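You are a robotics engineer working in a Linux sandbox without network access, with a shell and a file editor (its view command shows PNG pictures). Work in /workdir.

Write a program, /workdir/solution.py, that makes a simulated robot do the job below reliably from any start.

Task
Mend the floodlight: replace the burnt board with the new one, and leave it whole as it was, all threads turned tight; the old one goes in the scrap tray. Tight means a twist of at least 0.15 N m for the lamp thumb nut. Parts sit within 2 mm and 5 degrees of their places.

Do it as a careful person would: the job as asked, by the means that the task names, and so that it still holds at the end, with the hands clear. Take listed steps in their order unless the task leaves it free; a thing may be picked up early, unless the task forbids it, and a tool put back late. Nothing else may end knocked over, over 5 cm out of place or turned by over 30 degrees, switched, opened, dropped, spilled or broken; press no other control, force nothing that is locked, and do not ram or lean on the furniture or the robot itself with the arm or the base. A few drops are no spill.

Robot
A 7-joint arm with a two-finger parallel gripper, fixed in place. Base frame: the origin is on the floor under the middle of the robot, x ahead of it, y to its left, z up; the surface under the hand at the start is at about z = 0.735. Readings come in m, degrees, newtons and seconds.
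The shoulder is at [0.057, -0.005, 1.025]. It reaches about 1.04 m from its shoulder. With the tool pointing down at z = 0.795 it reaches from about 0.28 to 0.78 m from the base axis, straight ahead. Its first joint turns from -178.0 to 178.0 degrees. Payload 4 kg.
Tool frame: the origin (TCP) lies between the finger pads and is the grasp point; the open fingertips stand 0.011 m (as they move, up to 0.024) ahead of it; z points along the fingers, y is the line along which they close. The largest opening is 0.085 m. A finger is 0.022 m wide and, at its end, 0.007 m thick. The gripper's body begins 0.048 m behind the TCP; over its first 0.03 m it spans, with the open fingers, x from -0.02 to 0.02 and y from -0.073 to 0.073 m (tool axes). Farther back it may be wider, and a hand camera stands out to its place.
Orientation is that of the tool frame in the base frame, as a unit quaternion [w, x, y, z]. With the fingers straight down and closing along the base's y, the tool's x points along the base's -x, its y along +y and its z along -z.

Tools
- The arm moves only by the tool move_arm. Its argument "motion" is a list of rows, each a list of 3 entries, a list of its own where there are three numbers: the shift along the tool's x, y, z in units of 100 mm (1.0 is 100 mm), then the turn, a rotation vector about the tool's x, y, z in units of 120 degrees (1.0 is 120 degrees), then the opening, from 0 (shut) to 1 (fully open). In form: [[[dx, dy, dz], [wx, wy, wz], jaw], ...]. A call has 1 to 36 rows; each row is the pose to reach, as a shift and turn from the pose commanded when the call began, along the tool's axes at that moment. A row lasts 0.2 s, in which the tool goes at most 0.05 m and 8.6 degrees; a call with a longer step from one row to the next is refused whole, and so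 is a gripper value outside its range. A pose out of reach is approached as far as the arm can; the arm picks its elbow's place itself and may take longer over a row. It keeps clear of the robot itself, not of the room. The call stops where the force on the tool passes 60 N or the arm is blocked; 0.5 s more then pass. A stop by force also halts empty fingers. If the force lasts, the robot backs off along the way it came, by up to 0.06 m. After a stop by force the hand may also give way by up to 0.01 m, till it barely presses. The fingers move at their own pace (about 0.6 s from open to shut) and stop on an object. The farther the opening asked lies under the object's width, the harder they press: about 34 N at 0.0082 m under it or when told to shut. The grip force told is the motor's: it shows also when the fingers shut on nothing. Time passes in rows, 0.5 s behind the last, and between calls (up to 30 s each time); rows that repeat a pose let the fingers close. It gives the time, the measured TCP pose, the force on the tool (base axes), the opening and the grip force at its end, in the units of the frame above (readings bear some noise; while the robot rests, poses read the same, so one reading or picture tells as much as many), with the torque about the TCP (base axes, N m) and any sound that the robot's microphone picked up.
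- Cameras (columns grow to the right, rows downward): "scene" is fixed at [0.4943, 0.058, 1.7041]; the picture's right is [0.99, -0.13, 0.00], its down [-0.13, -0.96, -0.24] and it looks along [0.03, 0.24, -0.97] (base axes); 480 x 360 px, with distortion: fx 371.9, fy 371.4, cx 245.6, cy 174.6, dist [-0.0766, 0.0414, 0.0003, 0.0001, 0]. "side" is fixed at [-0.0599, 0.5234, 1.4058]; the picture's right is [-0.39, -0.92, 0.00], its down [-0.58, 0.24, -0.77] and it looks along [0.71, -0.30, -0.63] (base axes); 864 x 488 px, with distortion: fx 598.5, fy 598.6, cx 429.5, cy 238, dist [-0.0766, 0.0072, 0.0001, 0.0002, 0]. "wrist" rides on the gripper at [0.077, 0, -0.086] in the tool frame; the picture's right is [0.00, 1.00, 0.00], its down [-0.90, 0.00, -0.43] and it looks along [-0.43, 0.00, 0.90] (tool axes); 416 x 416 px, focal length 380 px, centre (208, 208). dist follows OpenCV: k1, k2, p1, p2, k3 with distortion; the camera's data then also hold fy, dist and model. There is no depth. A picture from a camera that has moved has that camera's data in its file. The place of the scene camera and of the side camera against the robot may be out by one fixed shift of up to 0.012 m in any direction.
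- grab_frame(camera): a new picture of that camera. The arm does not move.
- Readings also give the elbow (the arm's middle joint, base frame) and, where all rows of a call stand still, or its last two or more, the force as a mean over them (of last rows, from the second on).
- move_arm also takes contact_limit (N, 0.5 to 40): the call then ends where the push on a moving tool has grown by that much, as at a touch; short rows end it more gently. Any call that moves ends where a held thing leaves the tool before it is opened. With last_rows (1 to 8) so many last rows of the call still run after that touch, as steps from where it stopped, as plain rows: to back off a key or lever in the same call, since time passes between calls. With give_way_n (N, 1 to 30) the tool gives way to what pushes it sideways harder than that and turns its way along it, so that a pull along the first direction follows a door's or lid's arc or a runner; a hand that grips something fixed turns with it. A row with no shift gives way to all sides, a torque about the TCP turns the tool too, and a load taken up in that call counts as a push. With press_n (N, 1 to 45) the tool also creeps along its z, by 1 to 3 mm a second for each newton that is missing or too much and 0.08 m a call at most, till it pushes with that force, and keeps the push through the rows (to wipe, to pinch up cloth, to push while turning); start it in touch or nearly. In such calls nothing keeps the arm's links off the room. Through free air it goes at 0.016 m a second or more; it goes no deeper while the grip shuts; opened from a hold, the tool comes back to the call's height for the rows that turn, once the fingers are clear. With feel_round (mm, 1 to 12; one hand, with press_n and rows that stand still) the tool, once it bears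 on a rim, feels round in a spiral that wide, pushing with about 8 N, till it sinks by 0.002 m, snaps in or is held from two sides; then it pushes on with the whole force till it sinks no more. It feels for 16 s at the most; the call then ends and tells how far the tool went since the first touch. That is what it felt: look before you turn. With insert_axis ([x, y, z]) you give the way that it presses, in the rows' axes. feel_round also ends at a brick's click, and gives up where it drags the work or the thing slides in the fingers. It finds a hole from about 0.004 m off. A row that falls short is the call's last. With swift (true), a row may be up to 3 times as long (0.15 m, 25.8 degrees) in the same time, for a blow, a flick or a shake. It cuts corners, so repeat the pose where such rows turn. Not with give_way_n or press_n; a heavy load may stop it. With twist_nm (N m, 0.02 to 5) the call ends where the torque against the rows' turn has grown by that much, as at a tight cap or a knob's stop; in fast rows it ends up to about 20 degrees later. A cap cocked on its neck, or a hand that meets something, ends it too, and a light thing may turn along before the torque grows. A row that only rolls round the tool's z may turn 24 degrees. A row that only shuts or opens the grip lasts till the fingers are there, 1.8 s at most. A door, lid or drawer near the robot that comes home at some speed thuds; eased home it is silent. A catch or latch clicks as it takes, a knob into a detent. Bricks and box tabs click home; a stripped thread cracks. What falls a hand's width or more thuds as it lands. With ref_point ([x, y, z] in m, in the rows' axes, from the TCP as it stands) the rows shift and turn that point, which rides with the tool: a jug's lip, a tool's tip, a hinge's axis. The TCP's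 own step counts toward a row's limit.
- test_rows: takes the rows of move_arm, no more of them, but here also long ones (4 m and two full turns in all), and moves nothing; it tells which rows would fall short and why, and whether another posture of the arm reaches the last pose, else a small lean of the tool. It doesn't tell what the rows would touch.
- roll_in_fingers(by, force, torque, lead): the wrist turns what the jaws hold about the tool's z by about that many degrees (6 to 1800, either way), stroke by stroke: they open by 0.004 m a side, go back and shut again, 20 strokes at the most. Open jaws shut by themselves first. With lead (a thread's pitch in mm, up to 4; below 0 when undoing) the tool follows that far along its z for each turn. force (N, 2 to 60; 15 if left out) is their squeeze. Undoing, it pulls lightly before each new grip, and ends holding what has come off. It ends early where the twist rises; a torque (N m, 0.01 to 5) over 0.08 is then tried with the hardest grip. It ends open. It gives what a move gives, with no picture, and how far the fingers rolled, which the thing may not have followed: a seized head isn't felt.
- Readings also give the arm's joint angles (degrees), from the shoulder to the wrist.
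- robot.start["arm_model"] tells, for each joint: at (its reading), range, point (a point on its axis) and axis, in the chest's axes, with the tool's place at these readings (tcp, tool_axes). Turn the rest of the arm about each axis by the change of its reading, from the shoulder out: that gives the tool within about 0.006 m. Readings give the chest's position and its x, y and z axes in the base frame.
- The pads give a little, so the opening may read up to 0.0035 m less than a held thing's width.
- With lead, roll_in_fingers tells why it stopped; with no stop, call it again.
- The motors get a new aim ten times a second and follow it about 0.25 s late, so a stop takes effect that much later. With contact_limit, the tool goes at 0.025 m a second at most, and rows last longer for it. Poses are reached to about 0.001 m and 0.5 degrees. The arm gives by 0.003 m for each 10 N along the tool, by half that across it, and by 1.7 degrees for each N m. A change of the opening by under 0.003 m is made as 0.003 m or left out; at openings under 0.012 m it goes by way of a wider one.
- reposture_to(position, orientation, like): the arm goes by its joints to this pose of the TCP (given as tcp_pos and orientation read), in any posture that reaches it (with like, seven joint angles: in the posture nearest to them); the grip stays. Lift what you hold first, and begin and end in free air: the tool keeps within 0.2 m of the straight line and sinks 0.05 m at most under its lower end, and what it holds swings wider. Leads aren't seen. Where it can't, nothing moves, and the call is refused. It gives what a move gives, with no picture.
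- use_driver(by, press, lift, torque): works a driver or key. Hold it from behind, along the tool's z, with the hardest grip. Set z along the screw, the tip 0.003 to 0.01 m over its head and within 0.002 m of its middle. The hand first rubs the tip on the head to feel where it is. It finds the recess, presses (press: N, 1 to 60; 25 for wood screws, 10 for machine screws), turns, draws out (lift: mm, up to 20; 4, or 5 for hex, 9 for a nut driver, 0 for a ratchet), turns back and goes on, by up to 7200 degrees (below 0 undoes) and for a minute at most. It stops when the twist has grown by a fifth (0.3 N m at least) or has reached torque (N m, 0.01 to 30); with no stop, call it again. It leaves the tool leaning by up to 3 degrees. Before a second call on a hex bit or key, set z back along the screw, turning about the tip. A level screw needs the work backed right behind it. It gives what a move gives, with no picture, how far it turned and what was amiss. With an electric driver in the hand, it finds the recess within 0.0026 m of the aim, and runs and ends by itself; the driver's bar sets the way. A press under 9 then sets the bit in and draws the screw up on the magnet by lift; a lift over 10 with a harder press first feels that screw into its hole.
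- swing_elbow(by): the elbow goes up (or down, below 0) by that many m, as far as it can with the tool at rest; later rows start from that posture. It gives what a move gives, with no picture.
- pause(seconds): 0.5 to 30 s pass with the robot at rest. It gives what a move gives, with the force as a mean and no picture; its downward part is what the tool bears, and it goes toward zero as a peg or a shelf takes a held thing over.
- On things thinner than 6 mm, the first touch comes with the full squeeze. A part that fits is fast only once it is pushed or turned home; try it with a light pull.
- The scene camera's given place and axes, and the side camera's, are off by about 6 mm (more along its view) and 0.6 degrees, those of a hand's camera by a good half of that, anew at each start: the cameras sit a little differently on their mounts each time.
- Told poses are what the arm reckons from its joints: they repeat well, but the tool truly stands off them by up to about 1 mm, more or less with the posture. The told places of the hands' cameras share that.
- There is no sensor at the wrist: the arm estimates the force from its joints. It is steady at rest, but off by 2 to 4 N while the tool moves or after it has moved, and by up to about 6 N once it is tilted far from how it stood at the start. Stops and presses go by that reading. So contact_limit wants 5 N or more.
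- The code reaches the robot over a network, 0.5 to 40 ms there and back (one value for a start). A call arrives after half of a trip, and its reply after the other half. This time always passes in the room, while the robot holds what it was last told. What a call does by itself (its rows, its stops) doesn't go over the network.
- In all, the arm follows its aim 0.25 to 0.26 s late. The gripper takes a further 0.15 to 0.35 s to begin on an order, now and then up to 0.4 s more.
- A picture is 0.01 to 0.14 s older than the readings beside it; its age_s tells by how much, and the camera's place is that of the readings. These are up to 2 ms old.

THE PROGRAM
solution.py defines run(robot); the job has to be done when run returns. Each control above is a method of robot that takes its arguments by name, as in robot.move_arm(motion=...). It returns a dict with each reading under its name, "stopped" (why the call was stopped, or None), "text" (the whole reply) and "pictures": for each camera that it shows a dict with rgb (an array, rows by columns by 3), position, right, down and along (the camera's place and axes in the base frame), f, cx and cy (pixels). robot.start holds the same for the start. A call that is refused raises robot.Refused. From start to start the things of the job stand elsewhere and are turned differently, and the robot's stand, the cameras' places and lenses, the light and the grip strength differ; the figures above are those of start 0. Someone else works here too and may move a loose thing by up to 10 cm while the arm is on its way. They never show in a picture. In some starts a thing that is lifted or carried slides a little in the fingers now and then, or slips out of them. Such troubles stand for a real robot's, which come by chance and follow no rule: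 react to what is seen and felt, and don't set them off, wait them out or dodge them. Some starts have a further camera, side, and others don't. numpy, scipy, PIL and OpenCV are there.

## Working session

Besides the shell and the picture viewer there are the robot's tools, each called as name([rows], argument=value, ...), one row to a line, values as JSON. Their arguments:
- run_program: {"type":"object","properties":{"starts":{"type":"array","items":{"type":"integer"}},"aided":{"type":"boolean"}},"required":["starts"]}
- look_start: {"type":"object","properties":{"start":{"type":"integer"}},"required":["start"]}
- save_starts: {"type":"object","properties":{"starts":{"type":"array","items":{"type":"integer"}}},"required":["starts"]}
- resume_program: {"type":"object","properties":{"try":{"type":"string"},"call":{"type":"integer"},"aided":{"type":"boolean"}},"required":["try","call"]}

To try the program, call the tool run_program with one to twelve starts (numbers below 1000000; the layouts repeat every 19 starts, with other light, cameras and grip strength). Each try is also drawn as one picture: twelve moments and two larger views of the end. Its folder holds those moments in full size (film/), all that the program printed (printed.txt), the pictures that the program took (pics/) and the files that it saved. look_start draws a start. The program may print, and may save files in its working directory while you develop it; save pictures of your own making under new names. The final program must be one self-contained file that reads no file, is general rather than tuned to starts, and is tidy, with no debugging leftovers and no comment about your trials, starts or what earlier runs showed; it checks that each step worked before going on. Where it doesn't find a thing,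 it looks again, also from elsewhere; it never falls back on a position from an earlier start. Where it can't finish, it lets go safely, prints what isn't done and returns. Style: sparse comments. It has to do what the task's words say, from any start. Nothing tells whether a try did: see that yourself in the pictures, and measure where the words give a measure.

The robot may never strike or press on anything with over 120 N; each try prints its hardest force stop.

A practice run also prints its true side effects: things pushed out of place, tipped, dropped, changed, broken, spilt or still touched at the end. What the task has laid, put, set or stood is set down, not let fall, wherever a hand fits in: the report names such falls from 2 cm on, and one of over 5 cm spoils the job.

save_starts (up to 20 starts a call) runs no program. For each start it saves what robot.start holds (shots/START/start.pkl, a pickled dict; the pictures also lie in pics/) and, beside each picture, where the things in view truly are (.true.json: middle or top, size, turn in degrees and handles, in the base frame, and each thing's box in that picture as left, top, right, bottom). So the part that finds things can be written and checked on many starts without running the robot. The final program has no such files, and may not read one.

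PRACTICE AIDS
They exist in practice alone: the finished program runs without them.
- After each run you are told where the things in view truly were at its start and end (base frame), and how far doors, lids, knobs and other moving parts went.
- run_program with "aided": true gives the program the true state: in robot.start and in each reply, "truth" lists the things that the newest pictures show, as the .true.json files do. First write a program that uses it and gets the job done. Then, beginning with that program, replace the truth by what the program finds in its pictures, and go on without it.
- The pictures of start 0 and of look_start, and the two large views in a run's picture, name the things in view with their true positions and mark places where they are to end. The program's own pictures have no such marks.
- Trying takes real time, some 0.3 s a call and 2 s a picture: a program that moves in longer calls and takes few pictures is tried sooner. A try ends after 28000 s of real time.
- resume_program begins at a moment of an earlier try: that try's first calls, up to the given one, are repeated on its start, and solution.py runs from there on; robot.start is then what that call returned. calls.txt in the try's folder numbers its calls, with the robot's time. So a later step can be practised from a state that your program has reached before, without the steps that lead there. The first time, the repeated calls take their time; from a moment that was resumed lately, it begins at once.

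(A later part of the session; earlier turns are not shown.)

```bash
cd /workdir; sed -n 1,420p src/4_job.py
```

```text
# ---------------------------------------------------------------- the bench

TRAVEL = 135 * MM
OVERVIEW = 250 * MM
CELL = 2 * MM
LOOSE = freedom(z=10, tilt=6)


@dataclass(eq=False)
class Part:
    shape: Shape
    seat: Pose          # its place on the lamp
    pose: Pose          # where it was last known to be
    tips: float         # how far over its underside the fingertips end
    hold: Pose = None   # its pose in the tool frame while it is held
    spot: Pose = None   # where it is to be parked
    tight: bool = False

    @property
    def seated(self):
        return norm(self.pose.p - self.seat.p) < 2.5 * MM and self.pose.tilt < 3

    @property
    def on_studs(self):
        rise = self.pose.p[2] - self.seat.p[2]
        return gap_xy(self.pose, self.seat) < 5 * MM and rise > -4 * MM

    @property
    def parked(self):
        return gap_xy(self.pose, self.spot) < 10 * MM and self.pose.tilt < 4


class Bench:
    """Finds the things on the table and remembers where they are."""

    def __init__(self, robot):
        self.robot = robot
        self.arm = Arm(robot)
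        self.eye = Eye(robot, self.arm)
        self.table = TABLE_ABOUT
        self.lamp = self.rack = self.tray = None
        self.parts = []
        self.grid = np.stack(np.meshgrid(*[np.arange(-0.32, 0.32, CELL)] * 2, [-FRAME_TOP]), -1)[:, :, 0]
        self.bare = np.zeros(self.grid.shape[:2], np.uint8)

    def rise(self):
        arm = self.arm
        if arm.aim.p[2] < self.table + TRAVEL - 5 * MM:
            arm.go(arm.aim.at_height(self.table + TRAVEL))

    def travel(self, goal, jaw=None):
        """Up, across above everything on the bench, and down by feel; False if something is in the way."""
        arm, safe = self.arm, self.table + TRAVEL
        if goal.p[2] > safe - 5 * MM:
            self.rise()
            arm.go(goal, jaw)
            return True
        near = gap_xy(arm.aim, goal) < 6 * MM and abs(wrap(goal.yaw - arm.aim.yaw)) < 6
        if not near:
            self.rise()
        if not near or arm.aim.p[2] > goal.p[2] + 6 * MM:
            arm.go(goal.at_height(arm.aim.p[2] if near else safe), jaw)
            if arm.feel_to(goal.p[2], 8, 0):
                return False
        if gap_xy(arm.aim, goal) > 1 * MM or abs(arm.aim.p[2] - goal.p[2]) > 1 * MM:
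            arm.go(goal, jaw)
        return True

    def look_at(self, p, height, yaw):
        """A view of the place p; past the held part, if there is one."""
        load = self.arm.load
        if load:
            p = level(p, yaw).of([0, 0.11 * np.sign(wrap(self.arm.azimuth(Pose(p)) - yaw + 180)), 0])
        self.travel(self.eye.viewpoint(p, self.table + height, yaw), None if load else WIDE_OPEN)
        view = self.eye.look()
        if load:
            view.hide((view.tool @ load.hold).of(load.shape.corners(1 * MM)))
        return view

    def looks_around(self, guess):
        """Views of the guessed place from several sides, then of the rest of the bench."""
        bench = [self.lamp.of([x, y, -FRAME_TOP]) for x, y in ((0.17, 0), (0, 0.12), (-0.17, 0), (0, -0.05))]
        sides = (70, -20, -110)
        places = [(guess.p, side) for side in sides if guess is not None] + [(p, side) for side in sides for p in bench]
        for p, side in places:
            yield self.look_at(p, OVERVIEW, self.arm.azimuth(Pose(p)) + side)

    def find_lamp(self):
        arm, top = self.arm, self.table + FRAME_TOP
        home = arm.aim
        guesses = [s for picture in self.robot.start["pictures"].values()
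                   for s in detect(View(picture), LAMP, [top], freedom(z=5))]
        for side in (130, 75, 20, -35, -90, -145, None):
            guesses = sorted((s for s in guesses if s.edges > 0.6 and s.share_in_view > 0.4), key=lambda s: -s.edges)
            for guess in guesses[:3]:
                pose = arm.handy(guess.pose.at_height(top))
                arm.go(self.eye.viewpoint(pose.p, max(home.p[2], self.table + 0.32), pose.yaw))
                view = self.eye.look()
                for seen in detect(view, LAMP, [top], freedom(z=5), near=pose.p, radius=0.12)[:1]:
                    if seen.good(0.68):
                        self.lamp = arm.handy(seen.pose.at_height(top))
                        self.eye.cast = view.cast
                        return
            if side is not None:
                arm.go(downward(home.p, arm.azimuth(home) + side))
                fixed = View(self.robot.grab_frame(camera="scene")["pictures"]["scene"])
                guesses = [s for view in (self.eye.look(), fixed) for s in detect(view, LAMP, [top], freedom(z=5))]
        raise Trouble("the floodlight can't be found")

    def measure_lamp(self):
        """Views from three sides tell the lamp's place and the camera's error; a touch tells the height."""
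        arm, views = self.arm, []
        for height, forward, sides in ((OVERVIEW, 40 * MM, (0, -90, -180)), (TRAVEL, 0, (-180, -90, 0))):
            for side in sides:
                over = self.lamp.of([0, 0 if side == -90 else forward, height - FRAME_TOP])
                arm.go(arm.pulled_in(downward(over, self.lamp.yaw + side)))
                views.append(self.eye.look())
        _, lamp, _ = calibrate(views, self.lamp)
        opening = 40 * MM
        touch = downward(lamp.p + UP * fingertip(opening), lamp.yaw)
        arm.go(touch.moved(UP * 22 * MM), opening)
        if not arm.feel_to(touch.p[2] - 10 * MM, gentle=18 * MM):
            raise Trouble("the floodlight's frame isn't where it was seen")
        top = arm.tool.p[2] - fingertip(arm.opening)
        self.table = top - FRAME_TOP
        self.rise()
        self.eye.error, lamp, residual = calibrate(views, lamp.at_height(top))
        if residual > 1.2:
            raise Trouble("the views of the floodlight don't agree")
        self.lamp = level(lamp.at_height(top).p, lamp.yaw)
        return views[:3]

    def find_tray(self, views):
        for view in views:
            for seen in detect(view, TRAY, [self.table + TRAY.height], freedom())[:1]:
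                if seen.good(0.72) or seen.good(0.9, 0.42):
                    self.tray = self.arm.handy(seen.pose)
                    return
        raise Trouble("the scrap tray can't be found")

    def find_rack(self, view, board):
        """The parts rest that the new board lies across; its long edges leave it free to slide in a fit."""
        top = self.table + RACK.height
        view.hide(board.of(NEW_BOARD.corners(1 * MM)))
        axes = [board.at_height(top) @ level((0, 0, 0), 90)] + candidates(view, RACK, top, count=1)
        seen = max((fit(view, RACK, axis @ level((x * MM, 0, 0)), freedom(), (9, 7, 5, 3, 2))
                    for axis in axes for x in range(-120, 121, 15)),
                   key=lambda s: s.edges * s.share_in_view * s.colour)
        if seen.good(0.75, 0.4):
            self.rack = seen.pose

    def ground(self, pose):
        """What lies under a place: the height that carries a plate, and the height of the floor."""
        for thing, shape, rest, floor in ((self.tray, TRAY, TRAY_FLOOR, TRAY_FLOOR),
                                          (self.rack, RACK, RACK_TOP, RACK_FLOOR)):
            if thing and shape.covers(thing, pose.p):
                return self.table + rest, self.table + floor
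        return self.table, self.table

    def sight(self, part, view, radius=0.13):
        """Bring the part's pose up to date from this view; False if it doesn't show."""
        shape = part.shape
        found = [fit(view, shape, part.pose, LOOSE)]
        if not (found[0].good(0.72) and norm(found[0].pose.p - part.pose.p) < 6 * MM):
            found += detect(view, shape, [self.table + shape.height + z for z in (0, RACK_TOP)], LOOSE,
                            near=part.pose.p, radius=radius, count=3)
            found += detect(view, shape, [part.seat.p[2], self.table + STUD_TOP + shape.height], LOOSE,
                            near=self.lamp.p, radius=0.05, count=2)
        twins = [other.pose for other in self.parts if other is not part and other.shape is shape]
        found = [s for s in found if s.good() and all(gap_xy(s.pose, twin) > 12 * MM for twin in twins)]
        if not found:
            return False
        pose = max(found, key=lambda s: s.merit).pose
        levels = [z + shape.height for z in (*self.ground(pose), self.table, self.table + RACK_TOP)]
        for z in [part.seat.p[2]] * (gap_xy(pose, part.seat) < 5 * MM) + levels:
            if pose.tilt < (12 if shape.round else 3) and abs(pose.p[2] - z) < 5 * MM:
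                along_ray = pose.p + (pose.p - view.camera.p) * (z - pose.p[2]) / (pose.p[2] - view.camera.p[2])
                pose = fit(view, shape, level(along_ray, pose.yaw), freedom(), (4, 3, 2)).pose
                break
        period = 1 if shape.round else 180
        part.pose = pose @ level((0, 0, 0), period * round((part.pose.yaw - pose.yaw) / period))
        return True

    def locate(self, part):
        """Look for the part where it last was, and then all round."""
        near = self.look_at(part.pose.p, TRAVEL, self.arm.handy(part.pose).yaw)
        if not (self.sight(part, near, 0.2) or any(self.sight(part, view, 1.0) for view in self.looks_around(part.pose))):
            raise Trouble(f"the {part.shape.name} can't be found")

    def overlap(self, points, but=None):
        """How deep the points reach into the things on the bench, taken as upright boxes; below 0 if clear."""
        boxes = [(self.lamp, 0, 0, 77, 36, 6), (self.lamp, 0, 0, 60, 30, 38)]
        for side in (-1, 1):
            boxes += [(self.lamp, 50 * side, 0, 3, 3, 88),
                      (self.tray, 83 * side, 0, 2, 50, 24), (self.tray, 0, 48 * side, 85, 2, 24),
                      (self.rack, 0, 30 * side, 145, 3, 12)]
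        boxes = [(pose, np.array(sizes) * MM) for pose, *sizes in boxes if pose]
        boxes += [(part.pose, [0, 0, part.shape.length / 2, part.shape.width / 2, part.pose.p[2] - self.table])
                  for part in self.parts if part is not but]
        depth = -5 * MM
        for pose, (x, y, half_x, half_y, height) in boxes:
            inside = [half_x + 1 * MM, half_y + 1 * MM] - np.abs(pose.inv().of(points)[:, :2] - [x, y])
            depth = max(depth, np.minimum(inside.min(1), self.table + height - points[:, 2]).max())
        return depth

    def map_table(self, view):
        """Mark the bare table round the lamp, on a grid in the lamp's axes."""
        uv = view.project(self.lamp.of(self.grid))
        image = sample(view.soft, uv)
        shade = np.log(cv2.GaussianBlur(image.mean(2), (0, 0), 1) + 5)
        slope = np.hypot(*[cv2.Sobel(shade, cv2.CV_32F, *d) / 8 for d in ((1, 0), (0, 1))])
        plain = view.shows(uv) & view.is_colour(image, "grey") & (slope < 0.022)
        square = np.ones((3, 3), np.uint8)
        _, regions = cv2.connectedComponents(cv2.erode(plain.astype(np.uint8), square), connectivity=4)
        counts = np.bincount(regions[(np.abs(self.grid[..., :2]) < [0.11, 0.09]).all(-1)])
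        self.bare |= cv2.dilate(np.uint8(np.isin(regions, 1 + np.flatnonzero(counts[1:] > 150))), square)

    def is_bare(self, points):
        cells = (self.lamp.inv().of(points) - self.grid[0, 0])[:, :2] / CELL
        return sample(self.bare, cells, cv2.BORDER_CONSTANT).all()

    def table_spot(self, part):
        """A bare place near the lamp, on the robot's side if it can be, with room for the hand."""
        shape, world = part.shape, self.lamp.of(self.grid)
        x, y = self.grid[..., 0], self.grid[..., 1] * np.sign(self.lamp.inv().of(self.arm.shoulder)[1])
        distance = norm((world - self.arm.shoulder)[..., :2], axis=-1)
        for view in chain([None], self.looks_around(None)):
            if view:
                self.map_table(view)
            bare = self.bare.copy()
            for other in self.parts:
                for pose in filter(None, (other.pose if other is not part else None, other.spot)):
                    bare[other.shape.covers(pose, world, 6 * MM)] = 0
            for margin, side in ((20 * MM, y), (14 * MM, y), (14 * MM, np.abs(y))):
                half = np.array([shape.width / 2 + margin, shape.length / 2 + margin / 2])
                free = cv2.erode(bare, np.ones(2 * (half / CELL).astype(int) + 1, np.uint8), borderValue=0) > 0
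                free &= (side > 80 * MM + shape.width / 2) | (np.abs(x) > 0.19) & (side > 0)
                free &= (distance > 0.26) & (distance < 0.68)
                if free.any():
                    best = np.where(free, np.hypot(x, 1.5 * y) + 0.3 * distance, np.inf).argmin()
                    return level(world.reshape(-1, 3)[best] + UP * shape.height, self.lamp.yaw)
        raise Trouble(f"there is no free place for the {shape.name}")

    def rack_spots(self, board):
        """Places on the parts rest that leave room for the fingers beside the new board."""
        if self.rack is None:
            return []
        way = np.sign(self.rack.inv().of(board.p)[0])
        spots = [self.arm.handy(self.rack @ level((way * x * MM, 0, 0), 90)) for x in (-117, -44, 29)]
        return [s for s in spots if gap_xy(s, board) > 70 * MM and self.overlap(s.of(FRAME.points) + UP * 10 * MM) < 0
                and self.arm.reaches(downward(s.p + UP * 60 * MM, 0))]


# ---------------------------------------------------------------- the job

STROKE = 288
NUT_OPENING = 34 * MM
NUT_LIGHT_GRIP = 21.5 * MM
TIGHT = 0.3
NUDGES = np.array([(0, 0), (0, 0), (1.2, 0), (-1.2, 0), (0, 1.2), (0, -1.2), (2.2, 0), (-2.2, 0)]) * MM


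@dataclass
class Grasp:
    tool: Pose
    opening: float
    overlap: float
    cost: float


class Repair(Bench):
    def survey(self):
        self.find_lamp()
        views = self.measure_lamp()
        seat, plates = self.lamp.at_height(self.table + SINK_TOP), []
        for shape, tips in ((BURNT_BOARD, -3), (SPACER, 1.8), (REFLECTOR, 4), (PANE, 1.8), (FRAME, 1.5)):
            seat = seat.moved(UP * shape.height)
            plates.append(Part(shape, seat, seat, tips * MM))
        self.burnt, *self.covers = plates
        seats = [self.lamp.nudged([x, 0, NUT.height, 0, 0, 0]) for x in (STUD_OFFSET, -STUD_OFFSET)]
        self.nuts = [Part(NUT, seat, seat, 2 * MM) for seat in seats]
        self.board = Part(NEW_BOARD, self.burnt.seat, self.lamp, self.burnt.tips)
        self.parts = plates + self.nuts + [self.board]

        self.find_tray(chain(views, self.looks_around(None)))
        if not any(self.sight(self.board, view, 1.0) for view in chain(views[:0:-1], self.looks_around(None))):
            raise Trouble("the new board can't be found")
        between = (2 * self.board.pose.p + self.lamp.at_height(self.table).p) / 3
        views.append(self.look_at(between, OVERVIEW, self.board.pose.yaw))
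        self.sight(self.board, views[-1])
        self.find_rack(views[-1], self.board.pose)
        for view in views:
            self.map_table(view)

        spacer, reflector, pane, frame = self.covers
        self.board.spot, spots = self.board.pose, self.rack_spots(self.board.pose)
        for part in [reflector, pane, spacer, frame] + self.nuts:
            part.spot = spots.pop(0).moved(UP * part.shape.height) if spots else self.table_spot(part)

    # ---- picking up

    def best_grasp(self, part, pose, failed=()):
        """The way of gripping a part at `pose` that has most room; across its middle, if it can be."""
        shape, arm = part.shape, self.arm
        tip, floor = fingertip(shape.width), min(self.ground(pose)[1], pose.p[2] - shape.height)
        if shape.round:
            ways = [(spin, 0, lift) for spin in range(-180, 180, 15) for lift in (0, 7)]
        else:
            ways = [(spin, along, 0) for spin in (0, 180) for along in (0, 20, -20, 40, -40)]
        grasps = []
        for spin, along, lift in ways:
            tool = pose @ downward([along * MM, 0, part.tips + lift * MM - shape.height + tip], spin)
            side = wrap(tool.yaw - arm.azimuth(tool))
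            if abs(side) > 165:
                continue
            tool = arm.leaned(tool.moved(UP * 45 * MM), tip).moved(-UP * 45 * MM)
            tool = self.clear_of_floor(tool, shape, floor)
            tried = sum(gap_xy(tool, other) < 6 * MM and abs(wrap(tool.yaw - other.yaw)) < 25 for other in failed)
            for play in (9, 5):
                opening = shape.width + play * MM
                overlap = 0.0 if part.seated else self.overlap(tool.of(hand_points(opening)), part)
                cost = (max(overlap, 20 * overlap) / MM + 0.3 * abs(along) + lift - play + 5 * tried ** 2
                        + abs(wrap(tool.yaw - self.lamp.yaw)) / 90 + abs(wrap(tool.yaw - arm.aim.yaw)) / 200)
                grasps.append(Grasp(tool, opening, overlap, cost))
        return min(grasps, key=lambda g: g.cost)

    def clear_of_floor(self, tool, shape, floor):
        half = shape.width / 2 + 4 * MM
        lowest = tool.of(box_corners((-11 * MM, 11 * MM), (-half, half), [fingertip(shape.width)]))[:, 2].min()
        return tool.moved(UP * max(0.0, floor + 0.3 * MM - lowest))

    def drag_clear(self, part):
        """Draw a plate that the hand can't get round to a freer place, with the fingertips on it."""
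        arm, shape, opening = self.arm, part.shape, 21 * MM
        hand, tip = hand_points(opening), fingertip(opening)
        outline = part.pose.of(shape.points[shape.roles == RIM])
        tools = [downward(part.pose.p + UP * tip, part.pose.yaw + spin) for spin in (-90, 90, -60, 60, -120, 120)]
        tool = min(tools, key=lambda t: self.overlap(t.of(hand), part) / MM + (abs(wrap(t.yaw - arm.azimuth(t))) > 165))
        ahead = np.degrees(np.arctan2(*(part.pose.p - self.lamp.p)[1::-1]))
        shifts = [turn(UP, ahead + a)[:, 0] * d * MM for d in (30, 45, 60, 80) for a in (0, 30, -30, 60, -60, 90, -90)]
        for shift in shifts:
            swept = np.vstack([outline + t * shift for t in (0.5, 0.75, 1)]) - UP * (shape.height - 1 * MM)
            if self.overlap(swept, part) < 1 * MM and self.best_grasp(part, part.pose.moved(0.7 * shift)).overlap < 0:
                if self.is_bare(part.pose.moved(shift).p[None]):
                    break
        else:
            shift = shifts[0]
        if self.travel(tool.moved(UP * 15 * MM), opening):
            on_top = arm.feel_to(self.ground(part.pose)[1] + tip + 1.5 * MM, 6, 25 * MM)
            start = arm.aim.moved(-UP * 2 * MM * bool(on_top))
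            arm.run([(start, opening)] + arm.path(start, start.moved(shift), 4 * MM))
        self.rise()
        self.locate(part)

    def pick_up(self, part):
        arm, shape, failed = self.arm, part.shape, []
        for _ in range(10):
            expected = part.seat if part.seated else part.pose
            grasp = self.best_grasp(part, expected, failed)
            if grasp.overlap > 1 * MM and not shape.round and part.pose.p[2] < self.table + SINK_TOP:
                self.drag_clear(part)
                continue
            hover = max(part.pose.p[2] + 15 * MM, self.table + 38 * MM) + fingertip(grasp.opening)
            self.travel(grasp.tool.at_height(hover), grasp.opening)
            if not self.sight(part, self.eye.look()):
                self.locate(part)
                continue
            shift = (expected if part.seated else part.pose).p - expected.p
            if norm(shift) > 4 * MM or abs(wrap(part.pose.yaw - expected.yaw)) > 3:
                continue
            spin = 0.0 if part.seated else wrap(part.pose.yaw - expected.yaw)
            tool = Pose(grasp.tool.p + shift, turn(UP, spin) @ grasp.tool.R)
            arm.go(tool.at_height(arm.aim.p[2]), grasp.opening)
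            if arm.feel_to(tool.p[2], 8, 4 * MM) < 1.5 * MM:
                seen = fit(self.eye.look(), shape, part.pose, freedom(z=1, tilt=1))
                if seen.good(0.45, 0.4) and gap_xy(seen.pose, part.pose) < 3 * MM:
                    arm.grip(0)
                    if arm.holds(shape):
                        return self.lift(part, seen.pose, grasp.opening)
                    arm.grip(grasp.opening)
            failed.append(tool)
            arm.go(arm.aim.at_height(hover))
        raise Trouble(f"the {shape.name} can't be gripped")

    def lift(self, part, pose, opening):
        arm = self.arm
        if part.shape.round:
            pose = pose @ level((0, 0, 0), arm.tool.yaw - pose.yaw)
        hold = arm.tool.inv() @ pose
        arm.load, part.hold = part, hold.moved([0, -hold.p[1], 0])
        if pose.p[2] > self.table + SINK_TOP:
            if arm.feel_to(self.table + TRAVEL, 18, 0) > 10 * MM:
                arm.feel_to(arm.aim.p[2] - 60 * MM, 6, 0)
                self.release(part)
                raise Slipped(f"the {part.shape.name} jams on the studs")
        else:
            arm.go(arm.aim.moved(UP * 20 * MM))
            self.rise()

    def check_hold(self, part):
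        """Measure how the part sits in the fingers; returns the view, with the part masked."""
        view, shape = self.eye.look(), part.shape
        start, reaches = view.tool @ part.hold, (10, 6, 4, 2)
        spread = np.array([8 * MM, 2 * MM, 3 * MM, *np.radians([3, 8, 3])])
        seen = fit(view, shape, start, spread, reaches)
        if not seen.good(0.72):
            tries = [start.nudged([x * MM, 0, z * MM, 0, np.radians(a), 0])
                     for x in (-10, -5, 0, 5, 10) for z in (0, -3) for a in (-21, -14, -7, 0, 7, 14, 21)]
            seen = max([seen] + [fit(view, shape, t, spread, reaches) for t in tries], key=lambda s: s.merit)
        change = start.inv() @ seen.pose
        if shape.round and abs(change.p[2]) < 1.5 * MM and change.tilt < 4:
            seen = fit(view, shape, start, freedom(xy=5, z=0.3, yaw=0.001), reaches)
        if seen.good(0.45, 0.4):
            part.hold = view.tool.inv() @ seen.pose
        view.hide((view.tool @ part.hold).of(shape.corners(1 * MM)))
        return view

    def regrip_if_askew(self, part):
        off, lean = (2.5 * MM, 4) if part.shape.round else (14 * MM, 12)
        if abs(part.hold.p[0]) > off or part.hold.tilt > lean:
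```

```bash
cd /workdir; sed -n 421,1000p src/4_job.py
```

```text
            self.park(part)
            raise Slipped(f"the {part.shape.name} sat askew in the fingers")

    # ---- setting down

    def release(self, part):
        arm = self.arm
        arm.load = None
        part.pose = arm.tool @ part.hold
        arm.grip(part.shape.width + 8 * MM)
        self.rise()

    def over(self, part, spot):
        """Carry the held part above a spot and see how it sits."""
        self.travel((spot @ part.hold.inv()).at_height(self.table + TRAVEL))
        return self.check_hold(part)

    def set_down(self, part, spot):
        """Lower the held part onto a spot and let go; False if something is in the way."""
        arm = self.arm
        goal = self.clear_of_floor(spot @ part.hold.inv(), part.shape, self.ground(spot)[1])
        if (not self.travel(arm.leaned(goal.moved(UP * 35 * MM)))
                or arm.feel_to(goal.p[2] - 5 * MM, 6, 10 * MM) > 11 * MM):
            self.rise()
            return False
        self.release(part)
        part.pose = spot
        return True

    def park(self, part):
        for _ in range(4):
            self.over(part, part.spot)
            if self.set_down(part, part.spot):
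                return
            part.spot = self.table_spot(part)
        raise Trouble(f"the {part.shape.name} can't be set down")

    def carry(self, part, deliver, arrived):
        """Take a part and deliver it, again and again till it is seen to have arrived."""
        for _ in range(6):
            try:
                (self.unscrew if part.shape.round and part.on_studs else self.pick_up)(part)
                deliver(part)
            except Slipped as slip:
                print(f"Looking again: {slip}.")
                self.arm.load = None
                self.arm.grip(part.shape.width + 8 * MM)
                self.rise()
            if not self.sight(part, self.eye.look(), 0.3):
                part.pose = level(self.arm.tool.at_height(self.table + part.shape.height).p, part.pose.yaw)
                self.locate(part)
            if arrived(part):
                return
        raise Trouble(f"the {part.shape.name} doesn't get to its place")

    # ---- the old board

    def in_tray(self, part):
        def masked(view):
            view.hide(part.pose.of(part.shape.corners()), 1)
            return view

        self.find_tray(map(masked, self.looks_around(self.tray)))
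        inside = TRAY.covers(self.tray, part.pose.of(part.shape.corners())).all()
        return inside and part.pose.p[2] < self.table + TRAY_FLOOR + part.shape.height + 4 * MM

    def scrap(self, part):
        for _ in range(4):
            part.spot = self.tray.at_height(self.table + TRAY_FLOOR + part.shape.height)
            seen = fit(self.over(part, part.spot), TRAY, self.tray, freedom(xy=3, yaw=2))
            if (seen.edges > 0.5 or seen.share_in_view < 0.08) and self.set_down(part, part.spot):
                return
            self.find_tray(self.looks_around(self.tray))
        raise Trouble("the burnt board can't be laid in the scrap tray")

    # ---- plates onto the studs

    def seat_as_seen(self, part, view):
        """The part's seat, corrected by where this view shows the lamp's foot."""
        seen = fit(view, LAMP_FOOT, self.lamp, freedom(xy=0.7, yaw=0.01), (4, 3, 2))
        if seen.edges > 0.7 and gap_xy(seen.pose, self.lamp) < 2 * MM:
            return part.seat.moved((seen.pose.p - self.lamp.p) * [1, 1, 0])
        return part.seat

    def stack(self, part):
        arm = self.arm
        on_tips = self.table + STUD_TOP + part.shape.height - part.seat.p[2]
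        for nudge in NUDGES:
            view = self.over(part, part.seat)
            self.regrip_if_askew(part)
            home = self.seat_as_seen(part, view).nudged([*nudge, 0, 0, 0, 0]) @ part.hold.inv()
            arm.go(home.moved(UP * (on_tips + 5 * MM)))
            if not arm.feel_to(home.p[2] + on_tips - 7 * MM, 6, 10 * MM):
                self.check_hold(part)
                if (arm.tool @ part.hold).tilt < 3.5:
                    home = part.seat @ part.hold.inv()
                    if arm.feel_to(home.p[2] - 3 * MM, 7, 7 * MM) < 7 * MM:
                        return self.release(part)
            arm.feel_to(self.table + TRAVEL, 18, 0)
        raise Trouble(f"the {part.shape.name} doesn't go over the studs")

    # ---- nuts

    def nut_grasp(self, nut, rise, side):
        z = nut.seat.p[2] - NUT.height + rise + nut.tips + fingertip(NUT.width)
        return downward(nut.seat.at_height(z).p, self.arm.azimuth(nut.seat) + side)

    def nut_rise(self, nut, guess):
        """How far over its seat a nut on the stud is seen to be."""
        view = self.eye.look()
        seen = max((fit(view, NUT, nut.seat.moved(UP * (guess + dz * MM)), freedom(xy=0.15, z=5))
                    for dz in (0, -3, 3)), key=lambda s: s.merit)
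        if not seen.good(0.4, 0.4):
            raise Slipped("the thumb nut isn't on its stud")
        nut.pose = seen.pose
        return seen.pose.p[2] - nut.seat.p[2]

    def stroke(self, degrees, jaw, bias, pull=0.0):
        """Grip, turn under a light push or pull, and then tug; returns how far the hand rose."""
        arm = self.arm
        before, start = arm.tool.p[2], arm.aim.moved(UP * bias)
        rows = [(arm.aim, jaw), (start, jaw)] + arm.rolling(start, degrees, jaw)
        if pull:
            rows += [(rows[-1][0].at_height(before + pull), jaw)] * 2
        if not arm.run(rows) or not arm.holds(NUT):
            raise Slipped("the thumb nut wasn't turned")
        return arm.tool.p[2] - before

    def swing_back(self, nut, rise, degrees, side):
        """Let go of the nut and turn the open hand back."""
        arm = self.arm
        relaxed = arm.aim.at_height(arm.tool.p[2])
        start = self.nut_grasp(nut, rise, side) @ level((0, 0, 0), -degrees)
        arm.run([(relaxed, arm.jaw), (relaxed, NUT_OPENING), (start, NUT_OPENING)]
                + arm.rolling(start, degrees, NUT_OPENING))

    def over_stud(self, nut, side, jaw=None):
        """Above the stud, with the elbow placed for long strokes."""
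        arm = self.arm
        self.travel(self.nut_grasp(nut, 0, 0).at_height(self.table + TRAVEL), jaw)
        arm.raise_elbow()
        arm.run(arm.rolling(arm.aim, -side, arm.jaw))

    def unscrew(self, nut):
        arm, side = self.arm, -STROKE / 2
        nut.tight = False
        self.over_stud(nut, side, NUT_OPENING)
        rise = max(0.0, self.nut_rise(nut, nut.pose.p[2] - nut.seat.p[2]))
        if arm.feel_to(self.nut_grasp(nut, rise, side).p[2], 8, 4 * MM) > 2 * MM:
            raise Slipped("the fingers didn't get round the thumb nut")
        for _ in range(16):
            depth = arm.tool.p[2] - nut.seat.p[2] - rise
            gain = self.stroke(-STROKE, 0, 2.5 * MM, 6 * MM)
            if gain > 3.8 * MM:
                arm.load, nut.hold = nut, Pose([0, 0, depth], FINGERS_DOWN)
                return self.rise()
            rise += np.clip(gain, 0, PITCH * STROKE / 360)
            self.swing_back(nut, rise, STROKE, side)
        raise Trouble("the thumb nut doesn't come off")

    def start_thread(self, nut):
        """Set the held nut on the stud and turn it till it can't be pulled off."""
        arm, side = self.arm, STROKE / 2
        landing = nut.seat.p[2] + 6 * MM
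        self.over_stud(nut, side)
        for nudge in NUDGES:
            view = self.check_hold(nut)
            self.regrip_if_askew(nut)
            target = level(self.seat_as_seen(nut, view).at_height(landing).p, arm.azimuth(nut.seat) + side)
            home = target.nudged([*nudge, 0, 0, 0, 0]) @ Pose(nut.hold.p, FINGERS_DOWN).inv()
            arm.go(home.moved(UP * 7 * MM))
            arm.feel_to(home.p[2] - 4 * MM, 6, 9 * MM)
            landed = arm.tool.p[2] - home.p[2]
            gain = self.stroke(STROKE, 0, -1.8 * MM, 4 * MM)
            if gain < 1 * MM:
                arm.load = None
                return 6 * MM + landed + gain
            self.rise()
            arm.run(arm.rolling(arm.aim, -STROKE, 0))
        raise Trouble("the thumb nut doesn't catch its thread")

    def screw_on(self, nut):
        arm, side = self.arm, STROKE / 2
        rise = self.start_thread(nut)
        for count in range(14):
            self.swing_back(nut, rise, -STROKE, side)
            before, rise = rise, self.nut_rise(nut, rise)
            self.stroke(STROKE, NUT_LIGHT_GRIP, -0.5 * MM)
            if rise < 0.5 * MM or count and rise < 2.5 * MM and before - rise < -0.5 * MM:
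                break
            rise -= PITCH * STROKE / 360
        self.swing_back(nut, max(0.0, rise), -STROKE / 2, 0)
        for torque in [TIGHT] * 2 + [0.75 * TIGHT] * 4:
            if arm.tighten(400, torque):
                break
        else:
            raise Trouble("the thumb nut doesn't get tight")
        self.nut_rise(nut, 0.0)
        arm.go(self.nut_grasp(nut, 0, 0).at_height(self.table + TRAVEL), NUT_OPENING)
        nut.tight = True

    # ---- all in order

    def steps(self):
        def moves(words, parts, deliver, arrived):
            return [(words.format(part.shape.name), partial(self.carry, part, deliver, arrived)) for part in parts]

        yield "find the things", self.survey
        yield from moves("take off the {}", self.nuts + self.covers[::-1], self.park, lambda part: part.parked)
        yield from moves("lay the {} in the scrap tray", [self.burnt], self.scrap, self.in_tray)
        yield from moves("put on the {}", [self.board] + self.covers, self.stack, lambda part: part.seated)
        yield from moves("screw the {} tight", self.nuts, self.screw_on, lambda nut: nut.seated and nut.tight)

    def withdraw(self):
        """Set down what is still held and take the hand away."""
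        arm = self.arm
        if arm.load and not self.set_down(arm.load, arm.load.spot):
            arm.feel_to(self.table, 6, 0)
        arm.load = None
        arm.grip(min(WIDE_OPEN, arm.opening + 8 * MM))
        self.rise()
        arm.go(arm.pulled_in(arm.aim.at_height(self.table + OVERVIEW)))


def run(robot):
    job = Repair(robot)
    try:
        for name, step in job.steps():
            step()
            print("done:", name)
        print("The floodlight is mended.")
    except (Trouble, robot.Refused) as trouble:
        print(f"Not done, from this step on: {name} ({trouble}).")
    try:
        job.withdraw()
    except (Trouble, robot.Refused) as trouble:
        print(f"The hand may not be clear: {trouble}.")
```

```bash
cd /workdir; for s in 11 14; do echo == $s; cat runs/010_start$s/log.txt | cut -c1-330; ls runs/010_start$s; done; for s in 8 2 9 10 12 18; do echo == $s; ls -la runs/010_start$s; tail -n 3 runs/010_start$s/log.txt | cut -c1-250; done; df -h /workdir /tmp; free -m
```

```text
== 11
      detect floodlight 4.6s [511.6 377.4 819.2] y134.1 t0.0 e0.96 c0.92 v1.00 | [500.9 392.1 813.2] y134.1 t0.0 e0.61 c0.12 v1.00
      detect floodlight 1.6s [ 748.9 -211.7  813.9] y147.5 t0.0 e0.18 c0.00 v1.00 | [ 721.3 -203.8  814.1] y158.2 t0.0 e0.17 c0.00 v1.00
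      detect floodlight 7.0s [497.8 370.3 814.2] y134.7 t0.0 e0.98 c1.00 v1.00 | [497.1 370.7 815. ] y134.6 t0.0 e0.98 c1.00 v1.00
1 survey>find_lamp>go t15.6 [ 479.1   53.1 1085.5] F [0.8, 0.3, 0.6] w85.3/0 j -30 59 -116 80 60 117 175  {'out of reach, approached as far as the arm can': 'row 8 (row 8: joint 6, 7 at its end (1 is at the shoulder); short by 0.004 m and 4.0 degrees)'}
2 survey>find_lamp>go t16.4 [ 478.    53.7 1084.8] F [0.2, 0.3, 0.8] w85.3/0 j -30 59 -116 80 60 117 175  {'out of reach, approached as far as the arm can': 'row 1 (row 1: joint 6, 7 at its end (1 is at the shoulder); short by 0.01 m and 8.0 degrees)'}
3 survey>find_lamp>go t17.1 [ 477.    54.3 1084.5] F [0.7, -0.3, 0.6] w85.3/0 j -31 59 -116 81 60 116 175  {'out of reach, approached as far as the arm can': 'row 1 (row 1: joint 6, 7 at its end (1 is at the shoulder); short by 0.01 m and 8.0 degrees)'}
4 survey>find_lamp>go t17.8 [ 477.5   55.3 1084.5] F [0.7, 0.0, 0.5] w85.3/0 j -31 59 -116 81 60 117 175  {'out of reach, approached as far as the arm can': 'row 1 (row 1: joint 6, 7 at its end (1 is at the shoulder); short by 0.01 m and 8.0 degrees)'}
Not done, from this step on: find the things (the arm can't get where it has to).
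5 withdraw>grip t18.5 [ 477.5   55.2 1084.4] F [0.7, 0.0, 0.4] w85.3/0 j -31 59 -116 81 60 117 175  
6 withdraw>go t19.8 [476.4  55.4 984.4] F [0.8, 0.3, 1.0] w85.3/0 j -34 66 -110 95 64 106 171  
calls.txt
film
film.png
log.pkl
log.txt
pics
printed.txt
solution.py
== 14
      detect floodlight 4.6s [499.3 423.8 809.7] y135.0 t0.0 e0.95 c0.71 v1.00 | [660.2 470.1 817.4] y131.6 t0.0 e0.59 c0.50 v1.00
      detect floodlight 2.0s [697.6 190.3 815.3] y20.4 t0.0 e0.14 c0.00 v1.00 | [ 692.5 -196.3  818. ] y158.3 t0.0 e0.16 c0.00 v1.00
      detect floodlight 7.4s [505.4 429.1 810.5] y135.1 t0.0 e0.98 c0.75 v1.00 | [511.3 423.  811.8] y135.1 t0.0 e0.72 c0.33 v1.00
1 survey>find_lamp>go t17.1 [ 454.3  269.9 1120.5] F [-0.8, 0.2, 0.4] w85.2/0 j 175 -44 89 66 46 106 85  {'out of reach, approached as far as the arm can': 'row 8 (row 8: joint 1 at its end (1 is at the shoulder); short by 0.039 m and 3.0 degrees)'}
2 survey>find_lamp>go t17.8 [ 454.3  271.1 1120.1] F [-1.1, -0.3, 0.8] w85.2/0 j 175 -43 89 66 46 106 84  {'out of reach, approached as far as the arm can': 'row 1 (row 1: joint 1 at its end (1 is at the shoulder); short by 0.038 m and 4.0 degrees)'}
3 survey>find_lamp>go t18.6 [ 454.5  271.9 1120.3] F [-1.0, -0.4, 1.0] w85.2/0 j 175 -43 89 65 46 106 84  {'out of reach, approached as far as the arm can': 'row 1 (row 1: joint 1 at its end (1 is at the shoulder); short by 0.037 m and 3.0 degrees)'}
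Not done, from this step on: find the things (the arm can't get where it has to).
4 withdraw>grip t19.3 [ 454.5  271.9 1120.2] F [-1.0, -0.5, 1.2] w85.2/0 j 175 -44 89 65 46 106 84  
5 withdraw>go t20.9 [455.3 272.1 985.5] F [0.8, -0.8, 2.6] w85.2/0 j 171 -51 93 86 51 88 76  
calls.txt
film
film.png
log.pkl
log.txt
pics
printed.txt
solution.py
== 8
total 1328
drwxr-xr-x  4 agent agent    4096 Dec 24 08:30 .
drwxr-xr-x 34 agent agent    4096 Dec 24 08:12 ..
-rw-r--r--  1 agent agent    4565 Jan  1  1970 calls.txt
drwxr-xr-x  2 agent agent    4096 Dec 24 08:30 film
-rw-r--r--  1 agent agent 1232368 Jan  1  1970 film.png
-rw-r--r--  1 agent agent   27184 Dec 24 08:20 log.txt
drwxr-xr-x  2 agent agent    4096 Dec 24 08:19 pics
-rw-r--r--  1 agent agent       0 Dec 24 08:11 printed.txt
-rw-r--r--  1 agent agent   65761 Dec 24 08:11 solution.py
      fit reflector block [541.  257.9 834.3] y135.3 t0.3 e0.87 c1.00 v0.80
      HOLD [-0.05  0.13  6.66] [ 0.3  0.  -0.1] was [-0.05  0.15  6.66] [ 0.3 -0.  -0.1]
219 stack>feel_to t492.6 [540.8 258.3 807.6] F [0.3, 0.4, 0.3] w54.0/36 j 3 56 -48 82 44 61 75 | stopped in row 11: CONTACT 
== 2
total 128
drwxr-xr-x  4 agent agent  4096 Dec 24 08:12 .
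drwxr-xr-x 34 agent agent  4096 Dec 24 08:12 ..
drwxr-xr-x  2 agent agent 12288 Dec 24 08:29 .link
-rw-r--r--  1 agent agent 25235 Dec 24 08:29 log.txt
drwxr-xr-x  2 agent agent  4096 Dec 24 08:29 pics
-rw-r--r--  1 agent agent    62 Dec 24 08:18 printed.txt
-rw-r--r--  1 agent agent 65761 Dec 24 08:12 solution.py
197 stack>release>grip t457.8 [400.7 328.2 790.5] F [0.2, -0.2, 1.2] w60.0/0 j 19 48 -39 98 39 48 57  
198 release>rise>go t459.0 [401.  328.2 869.8] F [0.8, -1.5, 0.4] w60.0/0 j 16 41 -45 94 33 58 62  
199 PIC 
== 9
total 148
drwxr-xr-x  4 agent agent  4096 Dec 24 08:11 .
drwxr-xr-x 34 agent agent  4096 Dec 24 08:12 ..
drwxr-xr-x  2 agent agent 20480 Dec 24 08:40 .link
-rw-r--r--  1 agent agent 39332 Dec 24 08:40 log.txt
drwxr-xr-x  2 agent agent  4096 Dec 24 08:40 pics
-rw-r--r--  1 agent agent     0 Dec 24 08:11 printed.txt
-rw-r--r--  1 agent agent 65761 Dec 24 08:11 solution.py
      fit thumb nut [505.6 294.  829.6] y135.4 t1.5 e1.00 c1.00 v1.00
      fit thumb nut [505.5 294.  829.2] y135.4 t0.0 e0.97 c1.00 v1.00
done: screw the thumb nut tight
== 10
total 152
drwxr-xr-x  4 agent agent  4096 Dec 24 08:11 .
drwxr-xr-x 34 agent agent  4096 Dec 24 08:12 ..
drwxr-xr-x  2 agent agent 20480 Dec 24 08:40 .link
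-rw-r--r--  1 agent agent 42405 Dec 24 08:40 log.txt
drwxr-xr-x  2 agent agent  4096 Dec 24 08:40 pics
-rw-r--r--  1 agent agent     0 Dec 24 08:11 printed.txt
-rw-r--r--  1 agent agent 65761 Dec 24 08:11 solution.py
327 screw_on>stroke t800.8 [470.2 329.7 844.5] F [-2.9, -3.7, 0.8] w23.5/9 j 74 59 72 88 -57 75 -101  
328 screw_on>swing_back t806.6 [471.  329.4 845.1] F [-0.1, 0.9, 1.6] w34.3/0 j 6 60 -67 84 56 73 103  
329 PIC screw_on>nut_rise
== 12
total 124
drwxr-xr-x  4 agent agent  4096 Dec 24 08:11 .
drwxr-xr-x 34 agent agent  4096 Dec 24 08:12 ..
drwxr-xr-x  2 agent agent 12288 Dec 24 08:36 .link
-rw-r--r--  1 agent agent 27153 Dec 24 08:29 log.txt
drwxr-xr-x  2 agent agent  4096 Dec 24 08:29 pics
-rw-r--r--  1 agent agent     0 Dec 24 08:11 printed.txt
-rw-r--r--  1 agent agent 65761 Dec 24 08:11 solution.py
      fit reflector block [299.3 426.5 764.9] y154.2 t0.1 e0.89 c1.00 v0.79
213 pick_up>grip t503.0 [299.2 426.1 771.2] F [0.6, 0.9, 1.6] w54.0/42 j 34 54 -45 96 48 50 54  
214 pick_up>lift>go t504.1 [298.6 426.2 790.9] F [-0.5, 0.0, -4.0] w54.0/42 j 33 52 -46 95 46 53 55  
== 18
total 128
drwxr-xr-x  4 agent agent  4096 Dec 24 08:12 .
drwxr-xr-x 34 agent agent  4096 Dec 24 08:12 ..
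drwxr-xr-x  2 agent agent 12288 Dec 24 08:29 .link
-rw-r--r--  1 agent agent 27335 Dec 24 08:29 log.txt
drwxr-xr-x  2 agent agent  4096 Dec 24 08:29 pics
-rw-r--r--  1 agent agent    67 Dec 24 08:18 printed.txt
-rw-r--r--  1 agent agent 65761 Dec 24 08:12 solution.py
220 pick_up>go t482.6 [193.4 307.1 798.5] F [0.8, 1.7, 1.7] w63.3/0 j 33 38 -45 125 48 36 1  
221 pick_up>feel_to t485.3 [193.5 307.9 771.1] F [0.6, 0.0, 1.6] w63.3/0 j 37 41 -40 126 53 31 -2  
222 PIC pick_up
Filesystem      Size  Used Avail Use% Mounted on
/dev/vda        252G  2.7G   79G   4% /
/dev/vda        252G  2.7G   79G   4% /
               total        used        free      shared  buff/cache   available
Mem:            3984         356        3475          13         376        3627
Swap:              0           0           0
```

```bash
cd /workdir; grep -h 'out of reach' runs/010_start{6,13,16,9,12}/log.txt | sed -e 's/out of reach, approached as far as the arm can//' -e 's/(1 is at the shoulder)//' | cut -c1-230; sed -n '/^5[0-9] /,/^66 /p' runs/010_start6/log.txt | cut -c1-160 | head -60; cat vt.py
```

```text
22 unscrew>over_stud>raise_elbow t58.6 [399.7 471.  870.5] F [0.0, 1.1, -1.0] w33.8/0 j 57 45 7 71 -5 63 4  {'': 'row 1'}
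52 unscrew>over_stud>raise_elbow t171.1 [470.4 400.2 870.6] F [0.5, 0.0, -0.3] w32.7/0 j 43 44 -1 73 0 62 0  {'': 'row 1'}
58 unscrew>over_stud>raise_elbow t180.1 [470.2 400.1 870.6] F [0.9, 1.6, -0.5] w32.7/0 j 56 45 23 73 -17 64 12  {'': 'row 1'}
64 unscrew>over_stud>raise_elbow t189.9 [470.2 400.2 870.5] F [-0.3, -0.1, -0.2] w32.7/0 j 47 44 5 73 -3 62 2  {'': 'row 1'}
283 start_thread>over_stud>raise_elbow t624.7 [399.3 471.1 870.9] F [0.5, 0.1, -0.2] w23.9/38 j 48 46 -11 71 9 63 -6  {'': 'row 1'}
321 start_thread>over_stud>raise_elbow t778.6 [470.1 400.5 870.5] F [0.2, -0.3, -1.1] w24.3/38 j 42 44 -3 73 2 62 -1  {'': 'row 1'}
22 unscrew>over_stud>raise_elbow t57.9 [470.  329.3 869.7] F [1.5, 1.6, -1.2] w33.6/0 j 48 39 16 85 -12 57 10  {'': 'row 1'}
52 unscrew>over_stud>raise_elbow t169.1 [540.3 258.9 869.6] F [0.3, 0.4, -1.8] w32.8/0 j 19 42 -15 79 12 59 -8  {'': 'row 1'}
270 start_thread>over_stud>raise_elbow t629.5 [469.5 329.9 869.3] F [1.2, 2.7, -0.5] w24.1/34 j 30 40 -14 84 10 57 -8  {'': 'row 1'}
312 start_thread>over_stud>raise_elbow t765.7 [541.1 259.3 870. ] F [-0.6, 0.6, -1.3] w23.5/34 j 21 41 -11 79 8 59 -6  {'': 'row 1'}
22 unscrew>over_stud>raise_elbow t58.7 [575.9 364.4 871.3] F [-0.8, 1.9, 0.6] w33.9/0 j 30 53 -11 55 9 72 -4  {'': 'row 1'}
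52 unscrew>over_stud>raise_elbow t173.8 [646.4 294.  871.2] F [-0.1, 1.3, 1.5] w32.8/0 j 19 58 -20 46 17 77 -7  {'': 'row 1'}
269 start_thread>over_stud>raise_elbow t650.0 [575.8 365.4 871.1] F [0.5, 2.3, 1.1] w24.2/30 j 30 53 -11 55 9 71 -5  {'': 'row 1'}
316 start_thread>over_stud>raise_elbow t804.4 [641.1 294.  866.5] F [-0.9, 1.3, -2.6] w24.2/30 j 19 58 -20 47 17 77 -7  {'': 'row 1'}
23 unscrew>over_stud>raise_elbow t64.9 [506.  293.6 870.2] F [-0.2, 0.6, -1.5] w34.0/0 j 25 40 -12 82 9 58 -7  {'': 'row 1'}
53 unscrew>over_stud>raise_elbow t175.2 [577.  223.4 870.1] F [-0.3, 1.6, -2.1] w32.9/0 j 19 43 -6 75 4 61 -3  {'': 'row 1'}
271 start_thread>over_stud>raise_elbow t609.8 [505.7 293.3 870.1] F [-0.2, 0.9, -0.8] w23.9/27 j 21 41 -20 82 15 58 -11  {'': 'row 1'}
24 unscrew>over_stud>raise_elbow t76.8 [434.2 434.  869.3] F [-0.2, 0.7, -0.5] w33.9/0 j 56 44 14 73 -11 63 8  {'': 'row 1'}
54 unscrew>over_stud>raise_elbow t188.8 [504.8 364.1 869.6] F [0.0, -0.5, -2.7] w32.7/0 j 31 46 -15 72 12 63 -8  {'': 'row 1'}
50 PIC 
      fit thumb nut [431.7 305.3 752. ] y134.9 t0.9 e1.00 c1.00 v1.00
      fit thumb nut [432.2 304.8 749.7] y134.9 t0.0 e1.00 c1.00 v1.00
done: take off the thumb nut
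51 over_stud>travel>go t169.5 [470.  400.6 870.9] F [0.1, -0.2, -0.2] w32.7/0 j 30 47 -26 72 21 65 -14  
52 unscrew>over_stud>raise_elbow t171.1 [470.4 400.2 870.6] F [0.5, 0.0, -0.3] w32.7/0 j 43 44 -1 73 0 62 0  {'out of reach, approached as far as the arm can': 
53 unscrew>over_stud t173.8 [470.4 400.5 870.3] F [-0.3, 0.4, -0.9] w32.7/0 j 72 55 61 74 -48 76 -112  
54 PIC unscrew>nut_rise
      fit thumb nut [470.1 400.1 828.6] y134.9 t0.0 e0.38 c1.00 v1.00
      fit thumb nut [470.1 400.1 828.4] y134.9 t0.0 e0.36 c1.00 v1.00
      fit thumb nut [470.1 400.1 828.8] y134.9 t0.0 e0.40 c1.00 v1.00
Looking again: the thumb nut isn't on its stud.
55 grip t174.5 [470.3 400.  870.6] F [-0.6, 0.3, -0.4] w32.7/0 j 72 55 61 74 -48 76 -111  
56 PIC 
      fit thumb nut [470.4 399.7 830.1] y134.9 t1.5 e0.99 c1.00 v1.00
      fit thumb nut [470.4 399.8 829.7] y134.9 t0.0 e0.97 c1.00 v1.00
57 over_stud>travel>go t179.1 [470.2 400.  870.6] F [0.8, 1.9, -0.1] w32.7/0 j 59 46 29 73 -23 65 16  
58 unscrew>over_stud>raise_elbow t180.1 [470.2 400.1 870.6] F [0.9, 1.6, -0.5] w32.7/0 j 56 45 23 73 -17 64 12  {'out of reach, approached as far as the arm can
59 unscrew>over_stud t182.9 [471.  400.4 871. ] F [0.4, -0.7, -0.5] w32.7/0 j 73 56 63 74 -49 77 -111  
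60 PIC unscrew>nut_rise
      fit thumb nut [470.1 400.1 830. ] y134.9 t0.0 e0.38 c1.00 v1.00
      fit thumb nut [470.1 400.1 829.9] y134.9 t0.0 e0.40 c1.00 v1.00
      fit thumb nut [470.1 400.1 830.1] y134.9 t0.0 e0.37 c1.00 v1.00
Looking again: the thumb nut isn't on its stud.
61 grip t183.7 [470.3 400.2 870.7] F [0.5, -0.7, -0.3] w32.7/0 j 73 56 63 74 -49 77 -111  
62 PIC 
      fit thumb nut [470.4 399.4 830.3] y135.0 t1.6 e0.97 c1.00 v1.00
      fit thumb nut [470.4 399.7 829.7] y135.0 t0.0 e0.99 c1.00 v1.00
63 over_stud>travel>go t188.3 [470.8 399.9 871.1] F [0.1, 0.0, -0.8] w32.7/0 j 60 46 31 74 -24 65 17  
64 unscrew>over_stud>raise_elbow t189.9 [470.2 400.2 870.5] F [-0.3, -0.1, -0.2] w32.7/0 j 47 44 5 73 -3 62 2  {'out of reach, approached as far as the arm can'
65 unscrew>over_stud t192.6 [470.1 399.9 870.9] F [-0.2, 0.2, -0.2] w32.7/0 j 75 60 71 75 -56 82 -107  
66 PIC unscrew>nut_rise
import pickle,glob,sys,time
exec(''.join(open(f).read() for f in sorted(glob.glob('/workdir/src/*.py'))))
np.set_printoptions(suppress=True,linewidth=160)
def quatR(q): return Rotation.from_quat([q[1],q[2],q[3],q[0]]).as_matrix()
def load(run):
    log=pickle.load(open(glob.glob(f'runs/{run}*')[0]+'/log.pkl','rb'))
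    return {r['n']:dict(r,tag=t[4:]) for t,r in log if t.startswith('pic')}
MOUNT=Pose([0.07717,0.00002,-0.08532],Rotation.from_euler('xyz',[-25.46,-0.02,89.91],degrees=True).as_matrix())
def mk(r,corr=np.zeros(6),margin=3,cast=np.array([0.972,1.012,1.016])):
    v=View(r['pictures']['wrist'],cast); v.camera=v.told.nudged(corr); v.tool=v.told@MOUNT.inv()
    hide_fingers(v,v.tool,r['state']['grip_width'],margin); return v
class Run:
    """views of a logged try of the real program"""
    def __init__(s,name):
        s.log=pickle.load(open(sorted(glob.glob(f"runs/{name}*"))[0]+'/log.pkl','rb')); st=s.log[0][2]
        s.mount=Pose(st['tcp_pos'],quatR(st['orientation'])).inv()@View(st['pictures']['wrist']).told
        s.pics=[n for n,l in enumerate(s.log) if l[0]=='grab_frame' and 'wrist' in l[2]['pictures']]
        s.cast=View(s.log[s.pics[0]][2]['pictures']['wrist']).cast; s.err=None
    def view(s,n):
        v=View(s.log[n][2]['pictures']['wrist'],s.cast); v.tool=v.told@s.mount.inv()
        if s.err is not None: v.camera=v.told.nudged(s.err)
        k=n
        while s.log[k][0]=='grab_frame': k-=1
        hide_fingers(v,v.tool,s.log[k][2]['grip_width'],10 if s.err is None else 3); return v
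    def calibrate(s,z=0.815):
        s.err=None
        s.cal=[n for n in s.pics if 'measure_lamp' in s.log[n][3]]
        g=detect(s.view(s.cal[0]),LAMP,[z],freedom(z=5))[0].pose.at_height(z)
        if abs(wrap(g.yaw-135))>90: g=g@level((0,0,0),180)
        s.err,s.lamp,s.res=calibrate([s.view(n) for n in s.cal],g); return s
def draw(v,items,sc=2,txt=''):
    im=cv2.resize(np.clip(v.image*(0.6+0.4*v.clear[...,None])+(1-v.clear[...,None])*np.array([0,0,60]),0,255).astype('u1')[:,:,::-1],None,fx=sc,fy=sc,interpolation=cv2.INTER_CUBIC)
    for sh,pose in items:
        e=measure_edges(v,sh,pose,3)
        if not len(e.points): continue
        for q,o,w in zip(v.project(pose.of(e.points)),e.offsets,e.weights):
            cv2.circle(im,tuple(np.round((q+.5)*sc-.5).astype(int).tolist()),1 if sc>1 else 0,(0,255,0) if abs(o)<1.1 and w>.5 else (0,0,255),-1)
    cv2.putText(im,txt,(3,14),0,0.5,(0,255,255),1)
    return im
def sheet(ims,nc,f='v/m.png'):
    h=max(i.shape[0] for i in ims); w=max(i.shape[1] for i in ims)
    ims=[cv2.copyMakeBorder(i,0,h-i.shape[0],0,w-i.shape[1],0) for i in ims]
    while len(ims)%nc: ims.append(ims[0]*0)
    cv2.imwrite(f,np.vstack([np.hstack(ims[i:i+nc]) for i in range(0,len(ims),nc)]))
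def fs(s): return f'{(s.pose.p*1000).round(2)} yaw {s.pose.yaw:.2f} tilt {s.pose.tilt:.1f} e{s.edges:.2f} c{s.colour:.2f} v{s.share_in_view:.2f}'
import re
class Try(Run):
    """a logged try with its calibration taken from log.txt"""
    def __init__(s,name):
        super().__init__(name); s.dir=sorted(glob.glob(f"runs/{name}*"))[0]; s.txt=open(s.dir+'/log.txt').read()
        c=[l for l in s.txt.split('\n') if 'calibrate' in l][-1]; x=[float(t) for t in re.findall(r'-?\d+\.?\d*',c)]
        s.err=np.array([*np.array(x[:3])*MM,*np.radians(x[3:6])]); s.lamp=level(np.array(x[6:9])*MM,x[9])
    def fits(s,n):
        out=[]; on=False
        for l in s.txt.split('\n'):
            m=re.match(r'(\d+) ',l)
            if m: on=int(m[1])==n
            elif on and ('fit' in l or 'detect' in l):
                m=re.match(r' *(?:fit|detect) (\D+?) (?:[\d.]+s )?\[(.*?)\] y(\S+)',l)
                if m: out.append((SH[m[1]],level(np.array(m[2].split(),float)*MM,float(m[3]))))
        return out
SH={v.name:v for v in list(globals().values()) if isinstance(v,Shape)}
```

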